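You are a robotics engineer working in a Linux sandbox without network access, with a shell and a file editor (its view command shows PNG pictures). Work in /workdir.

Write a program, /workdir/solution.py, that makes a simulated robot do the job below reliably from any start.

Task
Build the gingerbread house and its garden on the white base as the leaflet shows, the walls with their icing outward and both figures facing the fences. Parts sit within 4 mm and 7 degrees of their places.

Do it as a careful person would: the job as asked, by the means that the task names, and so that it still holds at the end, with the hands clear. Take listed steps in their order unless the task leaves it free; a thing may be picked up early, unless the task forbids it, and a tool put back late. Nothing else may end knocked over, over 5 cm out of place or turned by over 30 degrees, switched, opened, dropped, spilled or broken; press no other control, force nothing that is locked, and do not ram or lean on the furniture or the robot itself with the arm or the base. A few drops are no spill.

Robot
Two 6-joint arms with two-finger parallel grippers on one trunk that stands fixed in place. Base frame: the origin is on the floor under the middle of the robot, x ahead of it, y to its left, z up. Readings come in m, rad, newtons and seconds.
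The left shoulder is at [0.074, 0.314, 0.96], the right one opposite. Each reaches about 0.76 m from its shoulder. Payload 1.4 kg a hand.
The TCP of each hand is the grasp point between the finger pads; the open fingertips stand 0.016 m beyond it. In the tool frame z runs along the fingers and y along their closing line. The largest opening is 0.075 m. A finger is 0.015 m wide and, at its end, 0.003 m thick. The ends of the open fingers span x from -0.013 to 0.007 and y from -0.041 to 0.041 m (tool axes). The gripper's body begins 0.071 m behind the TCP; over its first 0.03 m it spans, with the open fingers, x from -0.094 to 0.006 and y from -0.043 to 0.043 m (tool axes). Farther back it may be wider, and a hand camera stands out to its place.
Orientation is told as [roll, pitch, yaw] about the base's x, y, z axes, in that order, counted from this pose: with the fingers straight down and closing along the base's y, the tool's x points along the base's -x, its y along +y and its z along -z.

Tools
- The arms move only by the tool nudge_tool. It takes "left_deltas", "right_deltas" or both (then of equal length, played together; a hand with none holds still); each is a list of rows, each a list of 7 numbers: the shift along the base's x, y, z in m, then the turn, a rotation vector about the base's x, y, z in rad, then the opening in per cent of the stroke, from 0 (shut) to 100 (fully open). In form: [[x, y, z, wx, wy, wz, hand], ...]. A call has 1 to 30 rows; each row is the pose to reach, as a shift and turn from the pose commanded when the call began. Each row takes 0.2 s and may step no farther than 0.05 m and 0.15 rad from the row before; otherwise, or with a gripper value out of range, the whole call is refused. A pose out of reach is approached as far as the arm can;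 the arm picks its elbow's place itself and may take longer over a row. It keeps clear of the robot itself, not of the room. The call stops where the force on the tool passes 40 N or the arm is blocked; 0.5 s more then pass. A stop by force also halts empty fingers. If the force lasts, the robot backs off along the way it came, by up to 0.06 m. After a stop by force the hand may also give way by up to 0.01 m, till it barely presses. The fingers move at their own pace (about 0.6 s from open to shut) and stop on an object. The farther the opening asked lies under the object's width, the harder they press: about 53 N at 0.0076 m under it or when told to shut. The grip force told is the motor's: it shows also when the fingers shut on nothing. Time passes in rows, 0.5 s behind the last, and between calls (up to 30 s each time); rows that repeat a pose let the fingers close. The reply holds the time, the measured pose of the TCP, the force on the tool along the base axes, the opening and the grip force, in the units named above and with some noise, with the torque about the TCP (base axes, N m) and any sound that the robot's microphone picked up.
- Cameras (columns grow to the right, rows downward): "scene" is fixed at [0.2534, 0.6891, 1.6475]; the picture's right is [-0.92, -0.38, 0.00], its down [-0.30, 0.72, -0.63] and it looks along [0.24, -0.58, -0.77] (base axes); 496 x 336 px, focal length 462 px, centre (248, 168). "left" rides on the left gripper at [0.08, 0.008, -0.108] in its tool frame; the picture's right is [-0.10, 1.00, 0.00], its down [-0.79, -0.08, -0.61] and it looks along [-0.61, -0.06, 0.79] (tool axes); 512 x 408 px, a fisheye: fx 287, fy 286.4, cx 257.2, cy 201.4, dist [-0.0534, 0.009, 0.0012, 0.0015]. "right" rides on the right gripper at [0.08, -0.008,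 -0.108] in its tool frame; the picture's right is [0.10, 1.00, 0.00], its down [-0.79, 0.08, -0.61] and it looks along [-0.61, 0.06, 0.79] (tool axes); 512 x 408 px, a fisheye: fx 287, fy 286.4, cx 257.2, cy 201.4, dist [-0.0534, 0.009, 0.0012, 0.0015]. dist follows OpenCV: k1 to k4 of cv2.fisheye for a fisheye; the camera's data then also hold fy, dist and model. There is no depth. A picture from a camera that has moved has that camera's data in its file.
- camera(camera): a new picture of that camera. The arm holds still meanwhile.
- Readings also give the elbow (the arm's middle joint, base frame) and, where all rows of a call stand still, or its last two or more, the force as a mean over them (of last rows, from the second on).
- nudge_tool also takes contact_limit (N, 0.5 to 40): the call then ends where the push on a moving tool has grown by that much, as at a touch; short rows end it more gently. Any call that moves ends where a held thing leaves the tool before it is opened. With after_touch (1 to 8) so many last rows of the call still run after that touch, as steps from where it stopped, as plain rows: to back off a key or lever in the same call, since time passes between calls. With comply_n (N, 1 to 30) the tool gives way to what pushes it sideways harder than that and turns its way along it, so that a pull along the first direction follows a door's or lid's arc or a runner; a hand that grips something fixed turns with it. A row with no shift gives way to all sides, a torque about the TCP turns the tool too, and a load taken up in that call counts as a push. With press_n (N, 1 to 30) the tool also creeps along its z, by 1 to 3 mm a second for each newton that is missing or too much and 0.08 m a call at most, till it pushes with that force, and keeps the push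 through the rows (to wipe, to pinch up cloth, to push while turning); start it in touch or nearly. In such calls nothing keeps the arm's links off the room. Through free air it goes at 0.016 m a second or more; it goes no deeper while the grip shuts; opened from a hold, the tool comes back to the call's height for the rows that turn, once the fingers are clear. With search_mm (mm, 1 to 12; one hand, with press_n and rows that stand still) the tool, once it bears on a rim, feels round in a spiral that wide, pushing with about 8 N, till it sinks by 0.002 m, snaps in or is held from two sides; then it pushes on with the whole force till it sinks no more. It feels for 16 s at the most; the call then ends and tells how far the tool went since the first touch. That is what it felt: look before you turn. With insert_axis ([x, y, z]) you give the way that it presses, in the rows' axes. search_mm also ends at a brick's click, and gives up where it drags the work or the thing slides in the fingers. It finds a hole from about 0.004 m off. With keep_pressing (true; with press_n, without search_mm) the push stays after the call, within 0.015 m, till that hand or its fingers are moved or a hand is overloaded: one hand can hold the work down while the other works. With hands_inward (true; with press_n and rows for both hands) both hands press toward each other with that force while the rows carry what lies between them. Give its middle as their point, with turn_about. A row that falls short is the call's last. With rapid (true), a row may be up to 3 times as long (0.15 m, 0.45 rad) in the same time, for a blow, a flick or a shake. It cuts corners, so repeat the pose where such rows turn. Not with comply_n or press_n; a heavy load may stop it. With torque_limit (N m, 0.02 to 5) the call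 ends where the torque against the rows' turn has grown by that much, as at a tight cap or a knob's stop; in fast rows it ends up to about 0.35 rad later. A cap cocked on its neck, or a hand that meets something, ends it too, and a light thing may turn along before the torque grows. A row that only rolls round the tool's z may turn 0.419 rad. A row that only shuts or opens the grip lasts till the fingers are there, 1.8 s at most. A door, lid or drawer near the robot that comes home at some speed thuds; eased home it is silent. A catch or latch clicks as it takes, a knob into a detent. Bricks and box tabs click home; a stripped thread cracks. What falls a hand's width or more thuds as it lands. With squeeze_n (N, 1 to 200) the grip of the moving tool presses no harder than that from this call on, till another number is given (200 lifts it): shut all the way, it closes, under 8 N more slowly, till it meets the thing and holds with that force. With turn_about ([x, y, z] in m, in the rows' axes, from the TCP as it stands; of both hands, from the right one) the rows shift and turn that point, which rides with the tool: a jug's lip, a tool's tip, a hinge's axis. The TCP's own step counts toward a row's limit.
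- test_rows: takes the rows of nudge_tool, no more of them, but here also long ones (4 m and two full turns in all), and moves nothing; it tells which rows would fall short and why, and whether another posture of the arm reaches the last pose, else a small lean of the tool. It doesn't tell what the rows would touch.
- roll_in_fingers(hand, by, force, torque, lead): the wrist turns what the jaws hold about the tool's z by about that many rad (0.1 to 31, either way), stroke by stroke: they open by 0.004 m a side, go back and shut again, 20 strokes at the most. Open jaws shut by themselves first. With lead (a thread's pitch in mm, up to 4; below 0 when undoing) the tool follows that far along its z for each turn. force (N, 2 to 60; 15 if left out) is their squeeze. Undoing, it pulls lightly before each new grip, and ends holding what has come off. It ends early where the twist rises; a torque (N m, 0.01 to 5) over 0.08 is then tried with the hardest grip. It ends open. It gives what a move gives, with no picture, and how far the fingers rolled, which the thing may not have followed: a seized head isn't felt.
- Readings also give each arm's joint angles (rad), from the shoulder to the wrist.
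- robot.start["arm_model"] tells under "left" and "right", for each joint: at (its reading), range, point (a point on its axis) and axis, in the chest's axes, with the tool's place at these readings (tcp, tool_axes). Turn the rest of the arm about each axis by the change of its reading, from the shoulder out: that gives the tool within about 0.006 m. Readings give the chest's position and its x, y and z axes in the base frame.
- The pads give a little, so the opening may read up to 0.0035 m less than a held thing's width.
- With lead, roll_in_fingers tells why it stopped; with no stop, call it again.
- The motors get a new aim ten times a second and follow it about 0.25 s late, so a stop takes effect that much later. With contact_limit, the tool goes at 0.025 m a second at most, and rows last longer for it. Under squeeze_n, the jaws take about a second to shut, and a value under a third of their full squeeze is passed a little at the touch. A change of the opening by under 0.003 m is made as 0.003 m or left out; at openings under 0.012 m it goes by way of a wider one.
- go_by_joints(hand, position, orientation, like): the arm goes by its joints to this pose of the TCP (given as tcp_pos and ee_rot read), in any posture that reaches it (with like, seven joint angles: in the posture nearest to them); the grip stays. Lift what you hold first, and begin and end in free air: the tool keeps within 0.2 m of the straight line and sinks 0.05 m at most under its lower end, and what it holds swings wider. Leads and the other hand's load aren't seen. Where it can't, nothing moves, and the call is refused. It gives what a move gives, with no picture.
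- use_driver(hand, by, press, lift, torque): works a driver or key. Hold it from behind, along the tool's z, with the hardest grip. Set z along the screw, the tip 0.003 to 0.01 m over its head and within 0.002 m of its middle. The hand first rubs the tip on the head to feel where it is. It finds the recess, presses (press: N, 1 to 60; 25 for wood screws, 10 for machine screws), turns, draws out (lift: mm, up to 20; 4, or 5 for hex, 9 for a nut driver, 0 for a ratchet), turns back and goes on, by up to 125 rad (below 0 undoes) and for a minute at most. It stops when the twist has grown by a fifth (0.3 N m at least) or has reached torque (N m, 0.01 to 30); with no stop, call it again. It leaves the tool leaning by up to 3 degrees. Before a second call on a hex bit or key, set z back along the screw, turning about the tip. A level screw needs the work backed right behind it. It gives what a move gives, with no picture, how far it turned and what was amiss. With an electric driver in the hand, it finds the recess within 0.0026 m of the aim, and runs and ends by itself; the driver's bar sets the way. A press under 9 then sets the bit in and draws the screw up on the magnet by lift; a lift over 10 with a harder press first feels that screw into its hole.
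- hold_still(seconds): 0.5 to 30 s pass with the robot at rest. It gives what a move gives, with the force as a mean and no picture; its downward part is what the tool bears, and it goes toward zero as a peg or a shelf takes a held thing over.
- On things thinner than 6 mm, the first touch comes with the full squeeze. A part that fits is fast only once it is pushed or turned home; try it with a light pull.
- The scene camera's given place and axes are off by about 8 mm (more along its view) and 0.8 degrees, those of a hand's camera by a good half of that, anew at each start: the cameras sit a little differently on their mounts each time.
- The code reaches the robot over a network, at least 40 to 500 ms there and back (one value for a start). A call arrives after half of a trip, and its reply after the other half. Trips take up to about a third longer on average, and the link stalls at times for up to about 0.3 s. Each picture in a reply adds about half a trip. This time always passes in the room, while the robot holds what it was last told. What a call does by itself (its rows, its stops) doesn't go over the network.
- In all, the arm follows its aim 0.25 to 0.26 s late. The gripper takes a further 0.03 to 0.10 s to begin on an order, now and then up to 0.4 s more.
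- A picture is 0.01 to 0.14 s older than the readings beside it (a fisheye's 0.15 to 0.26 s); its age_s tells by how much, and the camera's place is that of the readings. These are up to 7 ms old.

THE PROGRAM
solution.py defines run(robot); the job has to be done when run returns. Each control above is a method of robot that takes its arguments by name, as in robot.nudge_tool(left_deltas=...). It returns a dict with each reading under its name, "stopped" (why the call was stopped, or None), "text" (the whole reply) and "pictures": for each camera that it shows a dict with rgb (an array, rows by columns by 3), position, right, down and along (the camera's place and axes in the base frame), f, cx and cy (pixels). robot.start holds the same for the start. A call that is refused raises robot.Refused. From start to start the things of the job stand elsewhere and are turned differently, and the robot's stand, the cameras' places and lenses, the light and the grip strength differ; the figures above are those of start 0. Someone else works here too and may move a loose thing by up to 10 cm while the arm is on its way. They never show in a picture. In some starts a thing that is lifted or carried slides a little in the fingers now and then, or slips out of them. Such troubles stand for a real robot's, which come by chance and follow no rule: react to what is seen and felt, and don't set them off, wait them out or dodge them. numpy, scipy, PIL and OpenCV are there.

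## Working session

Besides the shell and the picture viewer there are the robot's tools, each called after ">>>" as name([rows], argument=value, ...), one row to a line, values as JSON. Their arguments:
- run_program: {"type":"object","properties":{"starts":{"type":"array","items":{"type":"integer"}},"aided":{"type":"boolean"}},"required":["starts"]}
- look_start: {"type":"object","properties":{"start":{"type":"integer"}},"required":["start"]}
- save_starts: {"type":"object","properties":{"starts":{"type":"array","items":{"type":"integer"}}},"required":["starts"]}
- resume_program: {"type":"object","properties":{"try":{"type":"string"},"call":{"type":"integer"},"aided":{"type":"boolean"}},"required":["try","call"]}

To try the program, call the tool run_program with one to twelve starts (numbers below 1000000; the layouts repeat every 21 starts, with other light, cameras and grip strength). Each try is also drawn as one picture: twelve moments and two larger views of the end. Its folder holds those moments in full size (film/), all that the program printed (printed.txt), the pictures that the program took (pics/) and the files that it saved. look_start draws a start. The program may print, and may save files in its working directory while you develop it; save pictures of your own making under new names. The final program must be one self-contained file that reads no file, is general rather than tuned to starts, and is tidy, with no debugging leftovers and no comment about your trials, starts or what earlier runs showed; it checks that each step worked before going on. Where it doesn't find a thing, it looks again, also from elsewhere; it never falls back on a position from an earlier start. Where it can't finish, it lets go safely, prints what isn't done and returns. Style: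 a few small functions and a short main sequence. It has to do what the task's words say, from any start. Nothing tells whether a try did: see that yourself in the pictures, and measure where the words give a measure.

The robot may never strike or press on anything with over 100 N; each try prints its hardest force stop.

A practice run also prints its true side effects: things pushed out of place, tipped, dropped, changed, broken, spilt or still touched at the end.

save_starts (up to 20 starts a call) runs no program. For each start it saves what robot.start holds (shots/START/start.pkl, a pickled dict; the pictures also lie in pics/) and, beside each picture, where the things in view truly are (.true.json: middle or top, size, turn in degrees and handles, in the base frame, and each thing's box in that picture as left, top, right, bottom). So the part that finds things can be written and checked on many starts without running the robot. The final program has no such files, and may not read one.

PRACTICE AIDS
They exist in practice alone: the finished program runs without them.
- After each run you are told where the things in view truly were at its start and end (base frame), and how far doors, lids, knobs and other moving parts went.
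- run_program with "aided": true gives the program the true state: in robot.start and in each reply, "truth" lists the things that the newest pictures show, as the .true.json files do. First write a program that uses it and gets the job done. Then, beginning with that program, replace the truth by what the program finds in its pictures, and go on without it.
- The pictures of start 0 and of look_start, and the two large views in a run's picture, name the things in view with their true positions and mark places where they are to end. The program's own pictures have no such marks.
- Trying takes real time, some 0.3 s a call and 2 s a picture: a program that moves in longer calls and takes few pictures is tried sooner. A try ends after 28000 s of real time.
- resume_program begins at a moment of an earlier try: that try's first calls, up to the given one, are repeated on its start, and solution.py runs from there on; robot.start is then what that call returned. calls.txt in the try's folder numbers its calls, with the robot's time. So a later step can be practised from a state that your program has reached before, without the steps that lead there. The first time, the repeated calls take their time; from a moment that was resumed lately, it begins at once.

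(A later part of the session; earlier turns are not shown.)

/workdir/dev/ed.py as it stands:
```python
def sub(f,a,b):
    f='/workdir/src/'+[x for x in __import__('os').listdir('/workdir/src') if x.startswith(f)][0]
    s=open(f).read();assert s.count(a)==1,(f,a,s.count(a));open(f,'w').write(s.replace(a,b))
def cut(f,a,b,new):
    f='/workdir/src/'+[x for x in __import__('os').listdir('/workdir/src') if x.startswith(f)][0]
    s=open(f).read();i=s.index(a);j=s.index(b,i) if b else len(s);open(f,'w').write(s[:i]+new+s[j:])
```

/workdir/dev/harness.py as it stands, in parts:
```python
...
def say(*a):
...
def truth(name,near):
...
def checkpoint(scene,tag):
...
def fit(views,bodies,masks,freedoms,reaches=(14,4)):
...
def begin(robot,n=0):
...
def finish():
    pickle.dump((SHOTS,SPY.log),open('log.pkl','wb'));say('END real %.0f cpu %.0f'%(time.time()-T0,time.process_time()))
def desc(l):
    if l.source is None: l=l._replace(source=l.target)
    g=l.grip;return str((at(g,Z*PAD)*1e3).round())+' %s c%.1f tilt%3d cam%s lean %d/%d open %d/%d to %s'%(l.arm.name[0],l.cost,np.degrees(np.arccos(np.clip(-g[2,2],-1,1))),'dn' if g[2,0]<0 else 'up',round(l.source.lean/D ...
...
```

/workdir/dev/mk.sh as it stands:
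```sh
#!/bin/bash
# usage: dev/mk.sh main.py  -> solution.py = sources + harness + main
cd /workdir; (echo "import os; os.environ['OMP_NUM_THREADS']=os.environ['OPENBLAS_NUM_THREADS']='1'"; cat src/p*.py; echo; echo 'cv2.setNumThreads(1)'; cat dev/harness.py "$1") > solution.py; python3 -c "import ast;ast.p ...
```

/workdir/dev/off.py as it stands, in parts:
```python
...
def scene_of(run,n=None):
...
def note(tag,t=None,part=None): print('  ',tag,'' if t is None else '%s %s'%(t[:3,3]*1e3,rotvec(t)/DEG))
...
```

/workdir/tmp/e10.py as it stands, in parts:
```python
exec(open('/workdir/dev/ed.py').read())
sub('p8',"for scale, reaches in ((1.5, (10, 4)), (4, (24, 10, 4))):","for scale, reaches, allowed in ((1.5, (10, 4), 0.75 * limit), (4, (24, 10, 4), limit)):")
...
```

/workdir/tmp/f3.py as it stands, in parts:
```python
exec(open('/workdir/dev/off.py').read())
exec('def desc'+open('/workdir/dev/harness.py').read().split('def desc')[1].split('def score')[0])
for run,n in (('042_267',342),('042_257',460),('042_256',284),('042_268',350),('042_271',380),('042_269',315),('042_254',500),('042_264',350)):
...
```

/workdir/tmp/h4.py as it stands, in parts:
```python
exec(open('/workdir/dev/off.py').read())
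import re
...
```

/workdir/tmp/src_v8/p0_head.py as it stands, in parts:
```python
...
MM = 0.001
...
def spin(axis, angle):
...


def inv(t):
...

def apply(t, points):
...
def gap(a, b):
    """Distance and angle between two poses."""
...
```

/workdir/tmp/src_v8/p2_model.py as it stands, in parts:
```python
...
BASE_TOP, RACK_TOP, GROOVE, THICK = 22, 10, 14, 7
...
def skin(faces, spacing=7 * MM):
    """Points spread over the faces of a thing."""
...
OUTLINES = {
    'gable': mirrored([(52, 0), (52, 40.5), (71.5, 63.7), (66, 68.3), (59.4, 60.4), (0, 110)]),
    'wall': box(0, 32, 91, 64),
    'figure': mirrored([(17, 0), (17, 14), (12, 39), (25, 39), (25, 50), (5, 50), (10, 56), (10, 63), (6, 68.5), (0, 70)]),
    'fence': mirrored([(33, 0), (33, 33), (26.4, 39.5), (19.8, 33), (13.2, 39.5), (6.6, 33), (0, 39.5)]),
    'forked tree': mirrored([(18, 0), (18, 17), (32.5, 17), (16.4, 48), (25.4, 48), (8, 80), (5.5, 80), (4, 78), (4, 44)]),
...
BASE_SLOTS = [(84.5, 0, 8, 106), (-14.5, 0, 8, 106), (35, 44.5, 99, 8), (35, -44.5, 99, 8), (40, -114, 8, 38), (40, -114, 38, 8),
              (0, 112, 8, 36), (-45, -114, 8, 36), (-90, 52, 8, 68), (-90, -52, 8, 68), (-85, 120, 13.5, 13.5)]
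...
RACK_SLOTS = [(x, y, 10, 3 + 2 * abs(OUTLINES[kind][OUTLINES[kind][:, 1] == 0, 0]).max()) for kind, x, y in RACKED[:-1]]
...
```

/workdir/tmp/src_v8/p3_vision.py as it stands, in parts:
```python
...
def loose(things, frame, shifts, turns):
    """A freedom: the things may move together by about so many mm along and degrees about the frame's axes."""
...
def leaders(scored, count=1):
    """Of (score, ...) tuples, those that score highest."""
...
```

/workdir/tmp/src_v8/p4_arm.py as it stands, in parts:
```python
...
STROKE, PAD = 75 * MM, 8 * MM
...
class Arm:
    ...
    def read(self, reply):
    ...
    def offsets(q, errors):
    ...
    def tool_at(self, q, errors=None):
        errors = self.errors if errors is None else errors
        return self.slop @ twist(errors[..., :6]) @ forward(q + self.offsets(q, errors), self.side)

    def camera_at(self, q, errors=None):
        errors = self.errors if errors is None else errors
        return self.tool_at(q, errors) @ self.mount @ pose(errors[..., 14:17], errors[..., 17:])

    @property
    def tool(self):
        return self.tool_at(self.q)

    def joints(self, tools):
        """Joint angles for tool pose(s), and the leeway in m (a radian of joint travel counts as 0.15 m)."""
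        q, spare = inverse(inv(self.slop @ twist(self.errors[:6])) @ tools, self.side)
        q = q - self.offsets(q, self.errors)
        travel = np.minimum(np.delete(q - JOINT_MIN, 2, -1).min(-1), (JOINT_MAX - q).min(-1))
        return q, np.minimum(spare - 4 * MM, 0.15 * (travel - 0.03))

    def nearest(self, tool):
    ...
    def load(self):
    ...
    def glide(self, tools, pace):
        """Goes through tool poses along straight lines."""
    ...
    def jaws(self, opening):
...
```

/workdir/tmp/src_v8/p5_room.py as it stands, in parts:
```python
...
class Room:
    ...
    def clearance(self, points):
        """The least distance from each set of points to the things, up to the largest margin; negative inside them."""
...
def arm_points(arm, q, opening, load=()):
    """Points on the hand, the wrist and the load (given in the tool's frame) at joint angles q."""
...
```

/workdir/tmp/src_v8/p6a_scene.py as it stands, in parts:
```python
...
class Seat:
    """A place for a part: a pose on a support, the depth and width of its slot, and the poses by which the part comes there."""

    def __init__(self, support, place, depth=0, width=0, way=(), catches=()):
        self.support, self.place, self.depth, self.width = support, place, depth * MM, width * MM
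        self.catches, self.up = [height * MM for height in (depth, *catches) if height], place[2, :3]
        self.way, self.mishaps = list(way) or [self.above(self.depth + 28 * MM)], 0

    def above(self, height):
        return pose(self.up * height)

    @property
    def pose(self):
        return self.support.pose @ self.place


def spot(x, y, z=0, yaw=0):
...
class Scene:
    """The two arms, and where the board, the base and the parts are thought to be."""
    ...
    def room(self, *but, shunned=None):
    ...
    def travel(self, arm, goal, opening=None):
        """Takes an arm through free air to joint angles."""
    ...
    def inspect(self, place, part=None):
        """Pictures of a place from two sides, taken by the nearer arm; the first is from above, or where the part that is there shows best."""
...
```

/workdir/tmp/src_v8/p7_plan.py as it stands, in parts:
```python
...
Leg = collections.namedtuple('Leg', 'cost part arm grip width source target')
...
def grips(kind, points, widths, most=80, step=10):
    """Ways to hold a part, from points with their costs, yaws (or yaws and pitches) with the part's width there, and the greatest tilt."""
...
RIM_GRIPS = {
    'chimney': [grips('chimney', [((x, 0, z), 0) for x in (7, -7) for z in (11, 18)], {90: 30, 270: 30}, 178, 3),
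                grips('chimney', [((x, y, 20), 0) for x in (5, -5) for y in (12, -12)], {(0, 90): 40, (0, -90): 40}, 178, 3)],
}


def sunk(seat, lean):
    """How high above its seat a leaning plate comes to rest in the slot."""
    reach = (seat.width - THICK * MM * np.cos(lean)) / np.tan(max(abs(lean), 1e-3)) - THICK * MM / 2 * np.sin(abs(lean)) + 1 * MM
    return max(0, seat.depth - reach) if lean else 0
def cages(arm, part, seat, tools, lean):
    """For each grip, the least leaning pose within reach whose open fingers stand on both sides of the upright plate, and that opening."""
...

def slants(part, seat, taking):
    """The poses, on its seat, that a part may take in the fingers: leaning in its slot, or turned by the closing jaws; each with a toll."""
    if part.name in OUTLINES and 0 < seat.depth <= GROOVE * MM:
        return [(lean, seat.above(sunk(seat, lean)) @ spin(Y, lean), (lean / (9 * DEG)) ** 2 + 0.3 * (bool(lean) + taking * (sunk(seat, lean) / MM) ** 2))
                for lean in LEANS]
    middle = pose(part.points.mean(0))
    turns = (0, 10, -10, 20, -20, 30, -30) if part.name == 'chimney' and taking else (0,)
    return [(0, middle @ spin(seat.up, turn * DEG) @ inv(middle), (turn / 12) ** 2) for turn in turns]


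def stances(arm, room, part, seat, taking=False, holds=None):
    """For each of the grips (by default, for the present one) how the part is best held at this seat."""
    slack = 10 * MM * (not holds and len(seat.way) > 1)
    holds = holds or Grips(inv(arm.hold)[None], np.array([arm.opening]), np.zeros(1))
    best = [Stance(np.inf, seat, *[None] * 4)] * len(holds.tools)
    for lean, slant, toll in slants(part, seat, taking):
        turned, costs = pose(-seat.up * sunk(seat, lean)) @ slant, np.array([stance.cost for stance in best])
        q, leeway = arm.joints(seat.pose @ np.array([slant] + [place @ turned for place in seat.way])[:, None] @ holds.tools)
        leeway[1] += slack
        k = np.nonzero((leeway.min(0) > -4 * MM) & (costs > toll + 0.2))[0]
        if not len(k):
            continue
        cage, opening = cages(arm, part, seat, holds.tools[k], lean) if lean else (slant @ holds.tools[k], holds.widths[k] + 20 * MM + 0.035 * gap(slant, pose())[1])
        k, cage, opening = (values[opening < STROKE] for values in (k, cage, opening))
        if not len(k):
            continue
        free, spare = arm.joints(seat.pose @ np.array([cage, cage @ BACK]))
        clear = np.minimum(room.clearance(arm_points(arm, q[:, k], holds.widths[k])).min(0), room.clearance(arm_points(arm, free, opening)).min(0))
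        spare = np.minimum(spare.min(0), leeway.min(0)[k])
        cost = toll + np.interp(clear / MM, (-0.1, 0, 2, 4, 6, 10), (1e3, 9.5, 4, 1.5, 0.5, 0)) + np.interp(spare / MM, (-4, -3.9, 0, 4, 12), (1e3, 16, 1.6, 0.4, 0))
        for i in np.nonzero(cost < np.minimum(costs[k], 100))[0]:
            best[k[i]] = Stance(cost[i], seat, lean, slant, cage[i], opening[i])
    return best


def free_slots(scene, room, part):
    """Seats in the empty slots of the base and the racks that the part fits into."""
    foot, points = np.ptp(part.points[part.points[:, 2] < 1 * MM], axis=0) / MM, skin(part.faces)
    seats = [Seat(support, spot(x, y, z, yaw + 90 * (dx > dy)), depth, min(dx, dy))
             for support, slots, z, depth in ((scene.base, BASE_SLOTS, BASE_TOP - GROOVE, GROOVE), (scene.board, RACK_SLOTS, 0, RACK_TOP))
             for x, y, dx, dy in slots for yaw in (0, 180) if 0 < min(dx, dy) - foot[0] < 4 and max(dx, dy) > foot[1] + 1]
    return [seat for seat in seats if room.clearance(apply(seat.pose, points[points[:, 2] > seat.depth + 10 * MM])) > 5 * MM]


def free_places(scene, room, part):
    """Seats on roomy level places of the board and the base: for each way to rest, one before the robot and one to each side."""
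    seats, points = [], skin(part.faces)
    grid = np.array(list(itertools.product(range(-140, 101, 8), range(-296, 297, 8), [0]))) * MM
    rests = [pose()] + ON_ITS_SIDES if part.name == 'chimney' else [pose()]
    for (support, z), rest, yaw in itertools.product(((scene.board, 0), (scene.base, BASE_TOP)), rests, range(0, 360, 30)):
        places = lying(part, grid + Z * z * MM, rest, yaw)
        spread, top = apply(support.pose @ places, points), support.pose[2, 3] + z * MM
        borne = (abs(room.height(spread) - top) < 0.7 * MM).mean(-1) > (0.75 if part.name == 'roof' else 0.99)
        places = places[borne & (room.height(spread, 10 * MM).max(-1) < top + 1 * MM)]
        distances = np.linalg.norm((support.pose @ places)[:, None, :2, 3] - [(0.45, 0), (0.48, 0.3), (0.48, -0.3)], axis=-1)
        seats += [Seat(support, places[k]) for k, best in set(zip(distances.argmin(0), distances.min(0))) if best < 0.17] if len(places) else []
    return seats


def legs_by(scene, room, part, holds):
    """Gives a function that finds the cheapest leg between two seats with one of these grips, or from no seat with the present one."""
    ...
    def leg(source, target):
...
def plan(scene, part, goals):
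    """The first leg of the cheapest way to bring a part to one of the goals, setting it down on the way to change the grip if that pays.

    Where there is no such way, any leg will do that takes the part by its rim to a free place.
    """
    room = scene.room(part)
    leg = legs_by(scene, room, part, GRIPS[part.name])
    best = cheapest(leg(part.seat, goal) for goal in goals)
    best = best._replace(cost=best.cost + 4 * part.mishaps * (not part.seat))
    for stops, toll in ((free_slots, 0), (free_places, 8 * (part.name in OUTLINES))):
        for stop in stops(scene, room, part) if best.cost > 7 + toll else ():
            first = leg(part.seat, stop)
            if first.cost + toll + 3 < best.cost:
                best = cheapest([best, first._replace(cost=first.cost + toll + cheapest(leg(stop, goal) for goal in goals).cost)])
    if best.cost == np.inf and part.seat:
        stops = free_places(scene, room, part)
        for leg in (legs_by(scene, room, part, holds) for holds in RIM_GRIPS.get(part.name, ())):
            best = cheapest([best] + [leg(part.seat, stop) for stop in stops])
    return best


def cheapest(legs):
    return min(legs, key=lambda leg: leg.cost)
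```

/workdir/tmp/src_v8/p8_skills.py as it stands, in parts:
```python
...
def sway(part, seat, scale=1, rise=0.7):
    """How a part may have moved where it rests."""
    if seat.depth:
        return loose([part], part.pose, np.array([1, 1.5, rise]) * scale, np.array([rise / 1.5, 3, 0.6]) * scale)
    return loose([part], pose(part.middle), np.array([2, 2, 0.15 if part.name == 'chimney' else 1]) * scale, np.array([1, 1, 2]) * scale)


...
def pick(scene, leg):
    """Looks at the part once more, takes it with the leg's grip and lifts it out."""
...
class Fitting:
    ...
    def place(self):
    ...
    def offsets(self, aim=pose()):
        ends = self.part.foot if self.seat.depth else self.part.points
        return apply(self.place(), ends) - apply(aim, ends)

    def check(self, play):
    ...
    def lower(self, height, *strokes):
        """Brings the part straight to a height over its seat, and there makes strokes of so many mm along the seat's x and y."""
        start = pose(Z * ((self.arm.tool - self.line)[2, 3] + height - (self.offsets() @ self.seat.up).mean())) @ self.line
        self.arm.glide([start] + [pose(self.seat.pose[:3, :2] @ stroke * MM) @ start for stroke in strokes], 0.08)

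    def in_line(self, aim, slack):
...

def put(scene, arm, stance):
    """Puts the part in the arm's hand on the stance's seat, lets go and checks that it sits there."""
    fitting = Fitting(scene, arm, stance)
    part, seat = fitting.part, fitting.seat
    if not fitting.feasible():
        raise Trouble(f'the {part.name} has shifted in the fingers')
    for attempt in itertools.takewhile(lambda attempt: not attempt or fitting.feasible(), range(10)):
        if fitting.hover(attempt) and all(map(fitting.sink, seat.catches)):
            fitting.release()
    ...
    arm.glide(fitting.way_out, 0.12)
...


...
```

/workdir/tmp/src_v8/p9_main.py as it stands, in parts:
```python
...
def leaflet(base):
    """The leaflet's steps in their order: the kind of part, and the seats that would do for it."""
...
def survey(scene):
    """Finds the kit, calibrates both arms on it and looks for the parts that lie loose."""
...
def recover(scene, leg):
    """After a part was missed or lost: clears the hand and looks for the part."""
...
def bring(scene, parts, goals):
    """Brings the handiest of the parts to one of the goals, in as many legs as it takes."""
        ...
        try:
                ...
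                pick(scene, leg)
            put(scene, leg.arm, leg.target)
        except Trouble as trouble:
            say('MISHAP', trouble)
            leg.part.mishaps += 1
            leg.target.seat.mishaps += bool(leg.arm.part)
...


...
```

```bash
cd /workdir && tail -32 runs/044_start307/out.txt | cut -c1-170; ls runs/044_start307 | head -30; python3 - <<'EOF'
import cv2
im=cv2.imread('/workdir/runs/044_start307/film.png');print(im.shape);h=im.shape[0];cv2.imwrite('/workdir/tmp/v.png',im[int(h*0.58):])
EOF
```

```text
[339]   look [387 390] [307 348]  
[341]   look [226 226] [290 475]  
[341]   guess 0.00 [65.8 23.4 26.2] [ 67.2 -70.6  67.2] | est-true [ 82.3  44.4 -14.2] yaw -1.0 tilt 90/0
[341]   guess 0.00 [ 62.7 -40.5  26.2] [-71.4 -67.9 -71.4] | est-true [ 82.3  44.4 -14.2] yaw -1.0 tilt 90/0
[341]   guess 0.00 [85.1 18.  26.2] [ -2.2 -90.   -2.2] | est-true [ 69.8  71.9 -14.2] yaw -1.0 tilt 90/0
[341]   guess 0.00 [21.2 21.1 26.2] [125.8  -3.1 125.8] | est-true [ 69.8  71.9 -14.2] yaw -1.0 tilt 90/0
[341]   guess 0.00 [34.1 74.  26.2] [ 56.  -76.8  56. ] | est-true [ 39.8  94.4 -14.2] yaw -16.0 tilt 90/0
[341]   guess 0.00 [122.3  47.2   4.2] [ 21.3 -88.2  21.3] | est-true [109.8  86.9 -36.2] yaw 29.0 tilt 90/0
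[341]   guess 0.00 [-6.9 38.3 26.2] [117.7 -18.4 117.7] | est-true [ 39.8  79.4 -14.2] yaw -16.0 tilt 90/0
[341]   guess 0.00 [109.   86.4   3.5] [ 71.4  67.9 -71.4] | est-true [122.3 109.4 -36.2] yaw -1.0 tilt 90/0
[344]   look [121 121] [220 258]  
[346]   look [ 98 102] [164 244]  
[349]   look [385 385] [139 232]  
[351]   look [234 237] [370 411]  
[351]   guess 0.02 [-4.8 -8.5 26.3] [ 21.3 -88.2  21.3] | est-true [-14.3  25.  -14. ] yaw 25.8 tilt 90/0
[351]   guess 0.02 [-61.7 -37.8  26.3] [-112.1  -27.1 -112.1] | est-true [-14.3  25.  -14. ] yaw 25.8 tilt 90/0
[351]   guess 0.07 [-68.2  14.3  25.1] [ 90.1 -53.6  88.6] | est-true [-34.8  33.2 -15.6] yaw -24.6 tilt 91/0
[351]   guess 0.00 [-32.1 -58.8  26.4] [-88.6  54.4  87.7] | est-true [-27.1  17.4 -13.4] yaw 4.2 tilt 90/0
[353]   look [216 217] [397 642]  
[355]   look [135 140] [605 916]  
[355]   guess 0.47 [-31.9 244.4  15. ] [ -0.3 -89.5   0.6] | est-true [-2.1  1.7 -0. ] yaw -35.7 tilt 90/90
[355]   guess 0.47 [-95.9 244.3  15.6] [127.6   0.9 126.5] | est-true [-2.1  1.7 -0. ] yaw -35.7 tilt 90/90
[357]   look [151 216] [408 773]  
[359]   look [143 158] [571 844]  
[359]   guess 0.72 [-31.2 245.2  14.7] [  1.4 -90.2  -0.8] | est-true [-1.5  2.4 -0.7] yaw -3.7 tilt 90/90
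[359]   guess 0.72 [-95.2 244.8  14.5] [-126.2    1.2 -126.6] | est-true [-1.5  2.4 -0.7] yaw -3.7 tilt 90/90
[359]   guess 0.86 [-95.6 244.8  14.9] [ 0.3 89.7  1. ] | est-true [-1.8  2.4  0.4] yaw -16.1 tilt 90/90
[359] CHECKPOINT put real 2228 cpu 254 clock 1186
[359] NOT DONE no arm can bring the wall to its place
[360] CHECKPOINT end real 2238 cpu 257 clock 1198
[361] SCORE  gab 2.6/4 gab 3.6/4 wal 16.1/1 wal 0.8/0 roo MISSING roo MISSING chi MISSING for MISSING poi MISSING fig MISSING fig MISSING sti MISSING fen MISSING fen MISS
[361] END real 2239 cpu 257
calls.txt
ck_116.pkl
ck_155.pkl
ck_167.pkl
ck_185.pkl
ck_216.pkl
ck_248.pkl
ck_26.pkl
ck_278.pkl
ck_309.pkl
ck_359.pkl
ck_360.pkl
ck_38.pkl
film
film.png
log.pkl
out.txt
pics
printed.txt
solution.py
(1000, 1280, 3)
```

View /workdir/tmp/v.png

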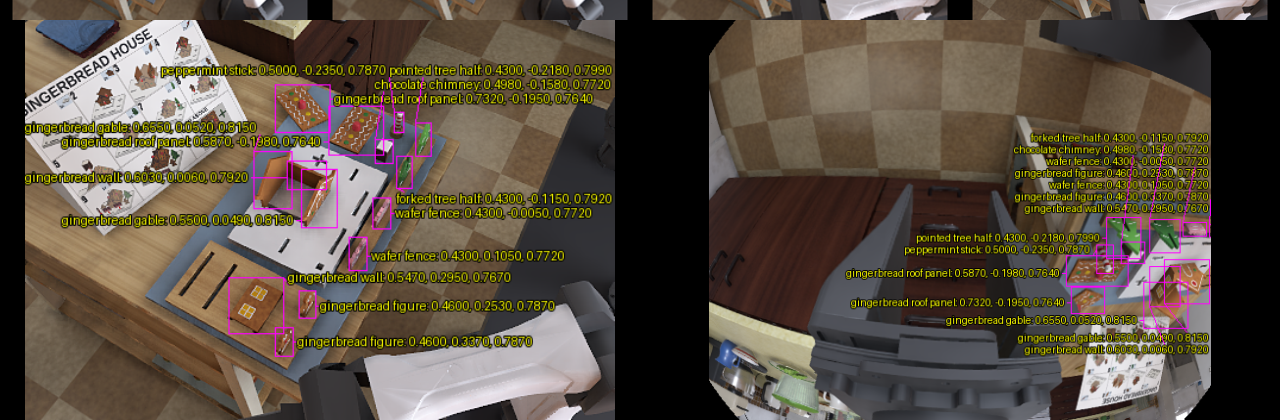

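```bash
cd /workdir && grep -A60 "MISHAP the wall is lost" runs/044_start307/out.txt | cut -c1-120 | awk 'NR<=32'; sed -n '/^class Chart/,$p' src/p3_vision.py
```

```text
[313] MISHAP the wall is lost
[317]   look [174 178] [251 432]  
[319]   look [132 145] [626 811]  
[319]   in slot 0.28 [-0.6  1.   0.4] [-0.2  4.8 -0.1] | est-true [  8.4   3.2 -11.7] yaw 2.7 tilt 5/0
[321]   look [ 66 107] [648 867]  
[323]   look [200 225] [363 580]  
[323]   guess 0.48 [-156.9  431.2   -6. ] [ 64.2 -68.4  70.3] | est-true [-68.9 152.8 -48.1] yaw 19.3 tilt 86/0
[323]   guess 0.48 [-159.4  367.4   -1.7] [-73.2 -72.  -70. ] | est-true [-68.9 152.8 -48.1] yaw 19.3 tilt 94/0
[323]   guess 0.08 [-179.1  421.9   -6.1] [102.3 -41.5  97. ] | est-true [-67.7 152.3 -51.6] yaw 1.0 tilt 92/0
[323]   guess 0.09 [-109.8  396.5   -9.6] [ -0.6 -90.6  -2.8] | est-true [-52.5 152.  -54.3] yaw -23.3 tilt 91/0
[323]   guess 0.22 [-199.4  430.9   -6.3] [ 59.1  73.  -66. ] | est-true [-105.1  151.1  -48.3] yaw -33.9 tilt 87/0
[323]   guess 0.00 [-244.5  409.6   -8.5] [ 13.9  89.2 -13.9] | est-true [-124.7  150.7  -52.1] yaw -7.8 tilt 90/0
[325]   look [ 94 135] [255 402]  
[327]   look [ 8 32] [366 435]  
[329]   look [ 71 117] [566 776]  
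[331]   look [222 243] [489 673]  
[334]   look [147 190] [311 358]  
[336]   look [387 406] [205 304]  
[339]   look [387 390] [307 348]  
[341]   look [226 226] [290 475]  
[341]   guess 0.00 [65.8 23.4 26.2] [ 67.2 -70.6  67.2] | est-true [ 82.3  44.4 -14.2] yaw -1.0 tilt 90/0
[341]   guess 0.00 [ 62.7 -40.5  26.2] [-71.4 -67.9 -71.4] | est-true [ 82.3  44.4 -14.2] yaw -1.0 tilt 90/0
[341]   guess 0.00 [85.1 18.  26.2] [ -2.2 -90.   -2.2] | est-true [ 69.8  71.9 -14.2] yaw -1.0 tilt 90/0
[341]   guess 0.00 [21.2 21.1 26.2] [125.8  -3.1 125.8] | est-true [ 69.8  71.9 -14.2] yaw -1.0 tilt 90/0
[341]   guess 0.00 [34.1 74.  26.2] [ 56.  -76.8  56. ] | est-true [ 39.8  94.4 -14.2] yaw -16.0 tilt 90/0
[341]   guess 0.00 [122.3  47.2   4.2] [ 21.3 -88.2  21.3] | est-true [109.8  86.9 -36.2] yaw 29.0 tilt 90/0
[341]   guess 0.00 [-6.9 38.3 26.2] [117.7 -18.4 117.7] | est-true [ 39.8  79.4 -14.2] yaw -16.0 tilt 90/0
[341]   guess 0.00 [109.   86.4   3.5] [ 71.4  67.9 -71.4] | est-true [122.3 109.4 -36.2] yaw -1.0 tilt 90/0
[344]   look [121 121] [220 258]  
[346]   look [ 98 102] [164 244]  
[349]   look [385 385] [139 232]  
[351]   look [234 237] [370 411]  
class Chart:
    """A view's colours, and how badly the known things explain each of its pixels; with none known, all is taken for table."""

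    def __init__(self, view, known):
        drawn, _, owner = (layer[::FINE, ::FINE] for layer in render(view, known + view.masks))
        hidden = cv2.dilate((owner >= len(known)).astype(np.uint8), np.ones((13, 13)))
        hidden[np.linalg.norm(np.dstack(np.meshgrid(*map(np.arange, view.size))) - view.centre, axis=-1) > 290] = 1
        hidden[[0, -1]] = hidden[:, [0, -1]] = 1
        self.view, self.clear = view, hidden == 0
        self.tones = tones(cv2.GaussianBlur(balanced(view.rgb, drawn, (owner >= 0) & self.clear), (0, 0), 1.5))
        self.unexplained = np.where(owner < 0, 0.3, self.misfit(cv2.GaussianBlur(drawn, (0, 0), 1.5))) if known else self.misfit(np.array(WOOD))

    def misfit(self, colour):
        return np.minimum(np.linalg.norm(self.tones - tones(colour), axis=-1) / 0.2, 1)

    def gain(self, colour, points):
        """How much better the colour would explain the picture at these points."""
        return sample(((self.unexplained - self.misfit(colour)) * self.clear).astype(np.float32), self.view.project(points))


def floor_plan(middle, reach, cell):
    """A level grid round a place; its rows run toward -y."""
    steps = np.arange(-round(reach / cell), round(reach / cell) + 1) * cell
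    return middle + np.dstack(np.broadcast_arrays(steps, -steps[:, None], 0))


def scan(charts, faces, rests, grid):
    """For each way to rest, the area in m^2 that a thing would newly explain at each point of the grid, judged by its upper faces.

    What it would explain just round itself counts against a point, as that tells of something larger.
    """
    cell, gains = grid[0, 1, 0] - grid[0, 0, 0], {}
    cells = int(np.linalg.norm(outline_points(faces), axis=1).max() / cell) + 5
    above = View(dict(position=2 * Z, right=X, down=-Y, along=-Z, f=2 / cell, cx=cells, cy=cells, rgb=np.zeros((2 * cells + 1,) * 2 + (3,))))
    palette = np.unique([face.colour for face in faces], axis=0)
    for rest in rests:
        drawn, depth, owner = render(above, [Body('', faces, rest)])
        heights, kinds = 2 - depth * above.rays()[..., 2], np.linalg.norm(drawn[..., None, :] - palette, axis=-1).argmin(-1)
        layers = []
        for kind in np.unique(kinds[owner >= 0]):
            shape = (owner >= 0) & (kinds == kind)
            key = kind, round(np.median(heights[shape]) / MM)
            if key not in gains:
                gains[key] = sum(chart.gain(palette[kind], grid + Z * key[1] * MM) for chart in charts)
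            layers.append((gains[key], shape))
        ring = cv2.dilate((owner >= 0).astype(np.uint8), np.ones((2 * round(7 * MM * FINE / cell) + 1,) * 2)) & (owner < 0)
        layers.append((-0.6 * np.maximum(max(layers, key=lambda layer: layer[1].sum())[0], 0), ring))
        yield cell ** 2 * sum(cv2.filter2D(gain, -1, cv2.resize(shape.astype(np.float32), tuple(above.size), interpolation=cv2.INTER_AREA),
                                           borderType=cv2.BORDER_CONSTANT) for gain, shape in layers)


def peaks(areas, grid, count):
    """The highest local peaks of a scan, each with its point of the grid."""
    rows, columns = np.nonzero(areas == cv2.dilate(areas, np.ones((15, 15))))
    return leaders(zip(areas[rows, columns], grid[rows, columns]), count)


def leaders(scored, count=1):
    """Of (score, ...) tuples, those that score highest."""
    return sorted(scored, key=lambda item: -item[0])[:count]
```

```bash
cd /workdir && cat > tmp/e11.py <<'EOF'
exec(open('/workdir/dev/ed.py').read())
# seats for plates that stand on one end
sub('p6a',"""        self.way, self.mishaps = list(way) or [self.above(self.depth + 28 * MM)], 0
""","""        self.way, self.mishaps = list(way) or [self.above(self.depth + 28 * MM)], 0
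        self.axes = spin(X, -np.arctan2(*self.up[1:]) * bool(depth))
""")
sub('p6a','''    """A place for a part: a pose on a support, the depth and width of its slot, and the poses by which the part comes there."""
''','''    """A place for a part: a pose on a support, the depth and width of its slot, and the poses by which the part comes there.

    The axes lie across, along and out of the slot, in the part's own frame.
    """
''')
sub('p6a',"""    @property
    def pose(self):
        return self.support.pose @ self.place
""","""    def foot(self, part):
        heights = part.points @ self.up
        return part.points[heights < heights.min() + 1 * MM]

    @property
    def pose(self):
        return self.support.pose @ self.place
""")
sub('p8',"        return loose([part], part.pose, np.array([1, 1.5, rise])","        return loose([part], part.pose @ pose(seat.foot(part).mean(0)) @ seat.axes, np.array([1, 1.5, rise])")
sub('p8',"""        ends = self.part.foot if self.seat.depth else self.part.points
        return apply(self.place(), ends) - apply(aim, ends)
""","""        ends = self.seat.foot(self.part) if self.seat.depth else self.part.points
        return (apply(self.place(), ends) - apply(aim, ends)) @ self.seat.axes[:3, :3]
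""")
sub('p8',"""        start = pose(Z * ((self.arm.tool - self.line)[2, 3] + height - (self.offsets() @ self.seat.up).mean())) @ self.line
        self.arm.glide([start] + [pose(self.seat.pose[:3, :2] @ stroke * MM) @ start for stroke in strokes], 0.08)
""","""        axes = self.seat.pose @ self.seat.axes
        start = pose(Z * ((self.arm.tool - self.line)[2, 3] + height - (self.offsets() @ axes[2, :3]).mean())) @ self.line
        self.arm.glide([start] + [pose(axes[:3, :2] @ stroke * MM) @ start for stroke in strokes], 0.08)
""")
sub('p7',"""(0, -90): 40}, 178, 3)],
}
""","""(0, -90): 40}, 178, 3)],
    'wall': [grips('wall', [((x, 0, 32), 0) for x in (7, 5.5, -5.5, -7)], {(0, 90): 64, (0, -90): 64}, 180, 5)],
    **{kind: [grips(kind, [((x, 0, z), 0) for x in (7, 5.5, -5.5, -7)], {90: width, 270: width}, 80, 5)]
       for kind, z, width in (('figure', 44, 50), ('fence', 26, 66), ('forked tree', 48, 50.8), ('pointed tree', 48, 50.8))},
}
ON_ITS_ENDS = [spot(0, 32 * s, 45.5) @ spin(X, s * np.pi / 2) for s in (1, -1)]
""")
sub('p7',"def slants(part, seat, taking):","def slants(part, seat, taking, width):")
sub('p7',"    if part.name in OUTLINES and 0 < seat.depth <= GROOVE * MM:","    if width < 10 * MM and seat.up[2] > 0.9 and 0 < seat.depth <= GROOVE * MM and part.name in OUTLINES:")
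sub('p7',"in slants(part, seat, taking):","in slants(part, seat, taking, holds.widths[0]):")
sub('p7',"""        cage, opening = cages(arm, part, seat, holds.tools[k], lean) if lean else (slant @ holds.tools[k], holds.widths[k] + 20 * MM + 0.035 * gap(slant, pose())[1])
""","""        wide = np.minimum(holds.widths[k] + 20 * MM, STROKE - 1 * MM) + 0.035 * gap(slant, pose())[1]
        cage, opening = cages(arm, part, seat, holds.tools[k], lean) if lean else (slant @ holds.tools[k], wide)
""")
cut('p7','def free_slots','def free_places','''def free_slots(scene, room, part, rest=pose()):
    """Seats in the empty slots of the base and the racks that the part fits into."""
    points = apply(rest, skin(part.faces))
    foot = np.ptp(apply(rest, part.points)[apply(rest, part.points)[:, 2] < 1 * MM], axis=0) / MM
    slots = [(support, spot(x, y, z, yaw + 90 * (dx > dy)), depth, min(dx, dy))
             for support, slots, z, depth in ((scene.base, BASE_SLOTS, BASE_TOP - GROOVE, GROOVE), (scene.board, RACK_SLOTS, 0, RACK_TOP))
             for x, y, dx, dy in slots for yaw in (0, 180) if 0 < min(dx, dy) - foot[0] < 4 and max(dx, dy) > foot[1] + 1]
    return [Seat(support, place @ rest, depth, width) for support, place, depth, width in slots
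            if room.clearance(apply(support.pose @ place, points[points[:, 2] > (depth + 10) * MM])) > 5 * MM]


''')
cut('p7',"    if best.cost == np.inf and part.seat:","def cheapest",'''    if best.cost == np.inf and part.name in RIM_GRIPS:
        slots = free_slots(scene, room, part)
        stops = [seat for rest in ON_ITS_ENDS for seat in free_slots(scene, room, part, rest)] if part.name == 'wall' else slots
        for holds in RIM_GRIPS[part.name]:
            by_rim = legs_by(scene, room, part, holds)
            for first in (by_rim(part.seat, stop) for stop in stops or free_places(scene, room, part)):
                if first.cost < best.cost:
                    onward = cheapest(leg(first.target.seat, seat) for seat in goals + slots).cost * bool(slots or 1)
                    best = cheapest([best, first._replace(cost=first.cost + min(onward, 20) * bool(slots))])
    return best


''')
sub('p7'," * bool(slots or 1)","")
sub('p7',"takes the part by its rim to a free place.","takes the part by its rim to a free place; a plate that lies flat is so stood up.")
sub('p8',"def put(scene, arm, stance):",'''def orient(scene, part):
    """A plate that fell may have been taken for its like, back to front or upside down; its icing tells."""
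    turns = [pose(), spin(Z, np.pi)] + [spot(0, 0, 64) @ spin(axis, np.pi) for axis in (X, Y)] * (part.name == 'wall')
    seat, start, tried = part.seat, part.pose, []
    views = scene.inspect(part.middle, part) + scene.inspect(part.middle)
    for turn in turns:
        part.pose = start @ turn
        good, total = fit(views, [scene.board, scene.base] + scene.parts, [], [loose([part], start, 1, 1)])[1][part]
        note('orient %d of %d' % (good, total), turn, part)
        tried.append((3 * good - 2 * total, turn, part.pose))
    _, turn, part.pose = leaders(tried)[0]
    if turn is not turns[0]:
        part.seat = Seat(seat.support, seat.place @ turn, seat.depth / MM, seat.width / MM)


def put(scene, arm, stance):''')
sub('p9',"""            put(scene, leg.arm, leg.target)
""","""            put(scene, leg.arm, leg.target)
            if leg.part.name in OUTLINES and (leg.width > 10 * MM or leg.source and leg.source.seat.up[2] < 0.9):
                orient(scene, leg.part)
""")
EOF
python3 tmp/e11.py; cat > tmp/f1.py <<'EOF'
exec(open('/workdir/dev/off.py').read())
h=open('/workdir/dev/harness.py').read();exec(h[h.index('def desc'):])
def fix(S):
    for p in S.parts:
        s=p.seat
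        if s: s.axes=spin(X, -np.arctan2(*s.up[1:]) * bool(s.depth))
S=scene_of('044_307',359);fix(S)
part=[p for p in S.parts if p.name=='wall' and not p.seat.depth][0]
goals=leaflet(S.base)[3][1]
for i in range(4):
    t=time.time();l=plan(S,part,goals)
    if l.cost==np.inf: print('none');break
    print(desc(l),l.source.cost,l.target.cost,l.target.seat.up,'%.0fs'%(time.time()-t));part.seat=l.target.seat;part.pose=part.seat.pose
    if part.seat in goals: break
EOF
python3 tmp/f1.py
```

```text
[-7.  0. 32.] l c8.5 tilt 90 camdn lean 0/0 open 74/74 to [-90. -84.] 2.1523627042770386 0.0008952617645263672 [ 0. -1.  0.] 11s
[ 0.  0. 52.] l c7.6 tilt 39 camup lean 0/0 open 27/27 to [-90. 245.] 0.0 0.0 [0. 0. 1.] 9s
[ 0. 32. 52.] l c4.2 tilt 39 camdn lean 0/0 open 27/27 to [35. 44.] 0.0 0.5 [0. 0. 1.] 4s
```

```bash
cd /workdir && cat > dev/m10.py <<'EOF'
_put=put
def run(robot):
    global put
    robot=begin(robot);cv2.setNumThreads(1)
    rng=np.random.default_rng(int(abs(robot.start['left_tcp_pos'][0])*1e5))
    try:
        S=Scene(robot);survey(S);checkpoint(S,'found')
        for k in (rng.choice([2,3]),rng.choice([4,5,6,7,8,9,10])):
            part=S.parts[k];home=part.seat;stop=leaflet(S.base)[{2:2,3:3,4:9,5:10,6:12,7:13,8:7,9:7,10:11}[k]][1]
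            pick(S,plan(S,part,stop));arm=[a for a in S.arms if a.part][0];leg=Leg(0,part,arm,None,7*MM,None,None)
            for _ in range(200):
                place=S.board.pose@spot(rng.uniform(-100,20),rng.uniform(-130,250),rng.uniform(50,80),rng.uniform(0,360))@spin(Y,rng.uniform(-.4,.4))
                q,lee=arm.joints(place@inv(arm.hold))
                if lee>0 and S.room().clearance(arm_points(arm,q,30*MM,arm.load()))>20*MM: break
            S.travel(arm,q)
            try: arm.jaws(20*MM)
            except Lost: pass
            say('DROPPED',part.name,place[:3,3]*1e3)
            try:
                recover(S,leg);note('found',inv(S.board.pose)@part.pose,part);checkpoint(S,'lying')
                bring(S,[part],[home]);robot.camera(camera='scene');note('RECOVERED',None,part);say(truth(part.name,part.middle))
            except Trouble as e:
                say('NOT DONE',e)
                if any(a.part for a in S.arms): break
    except Exception: say(traceback.format_exc())
    finally: finish()
EOF
dev/mk.sh dev/m10.py
```

```text
(no output)
```

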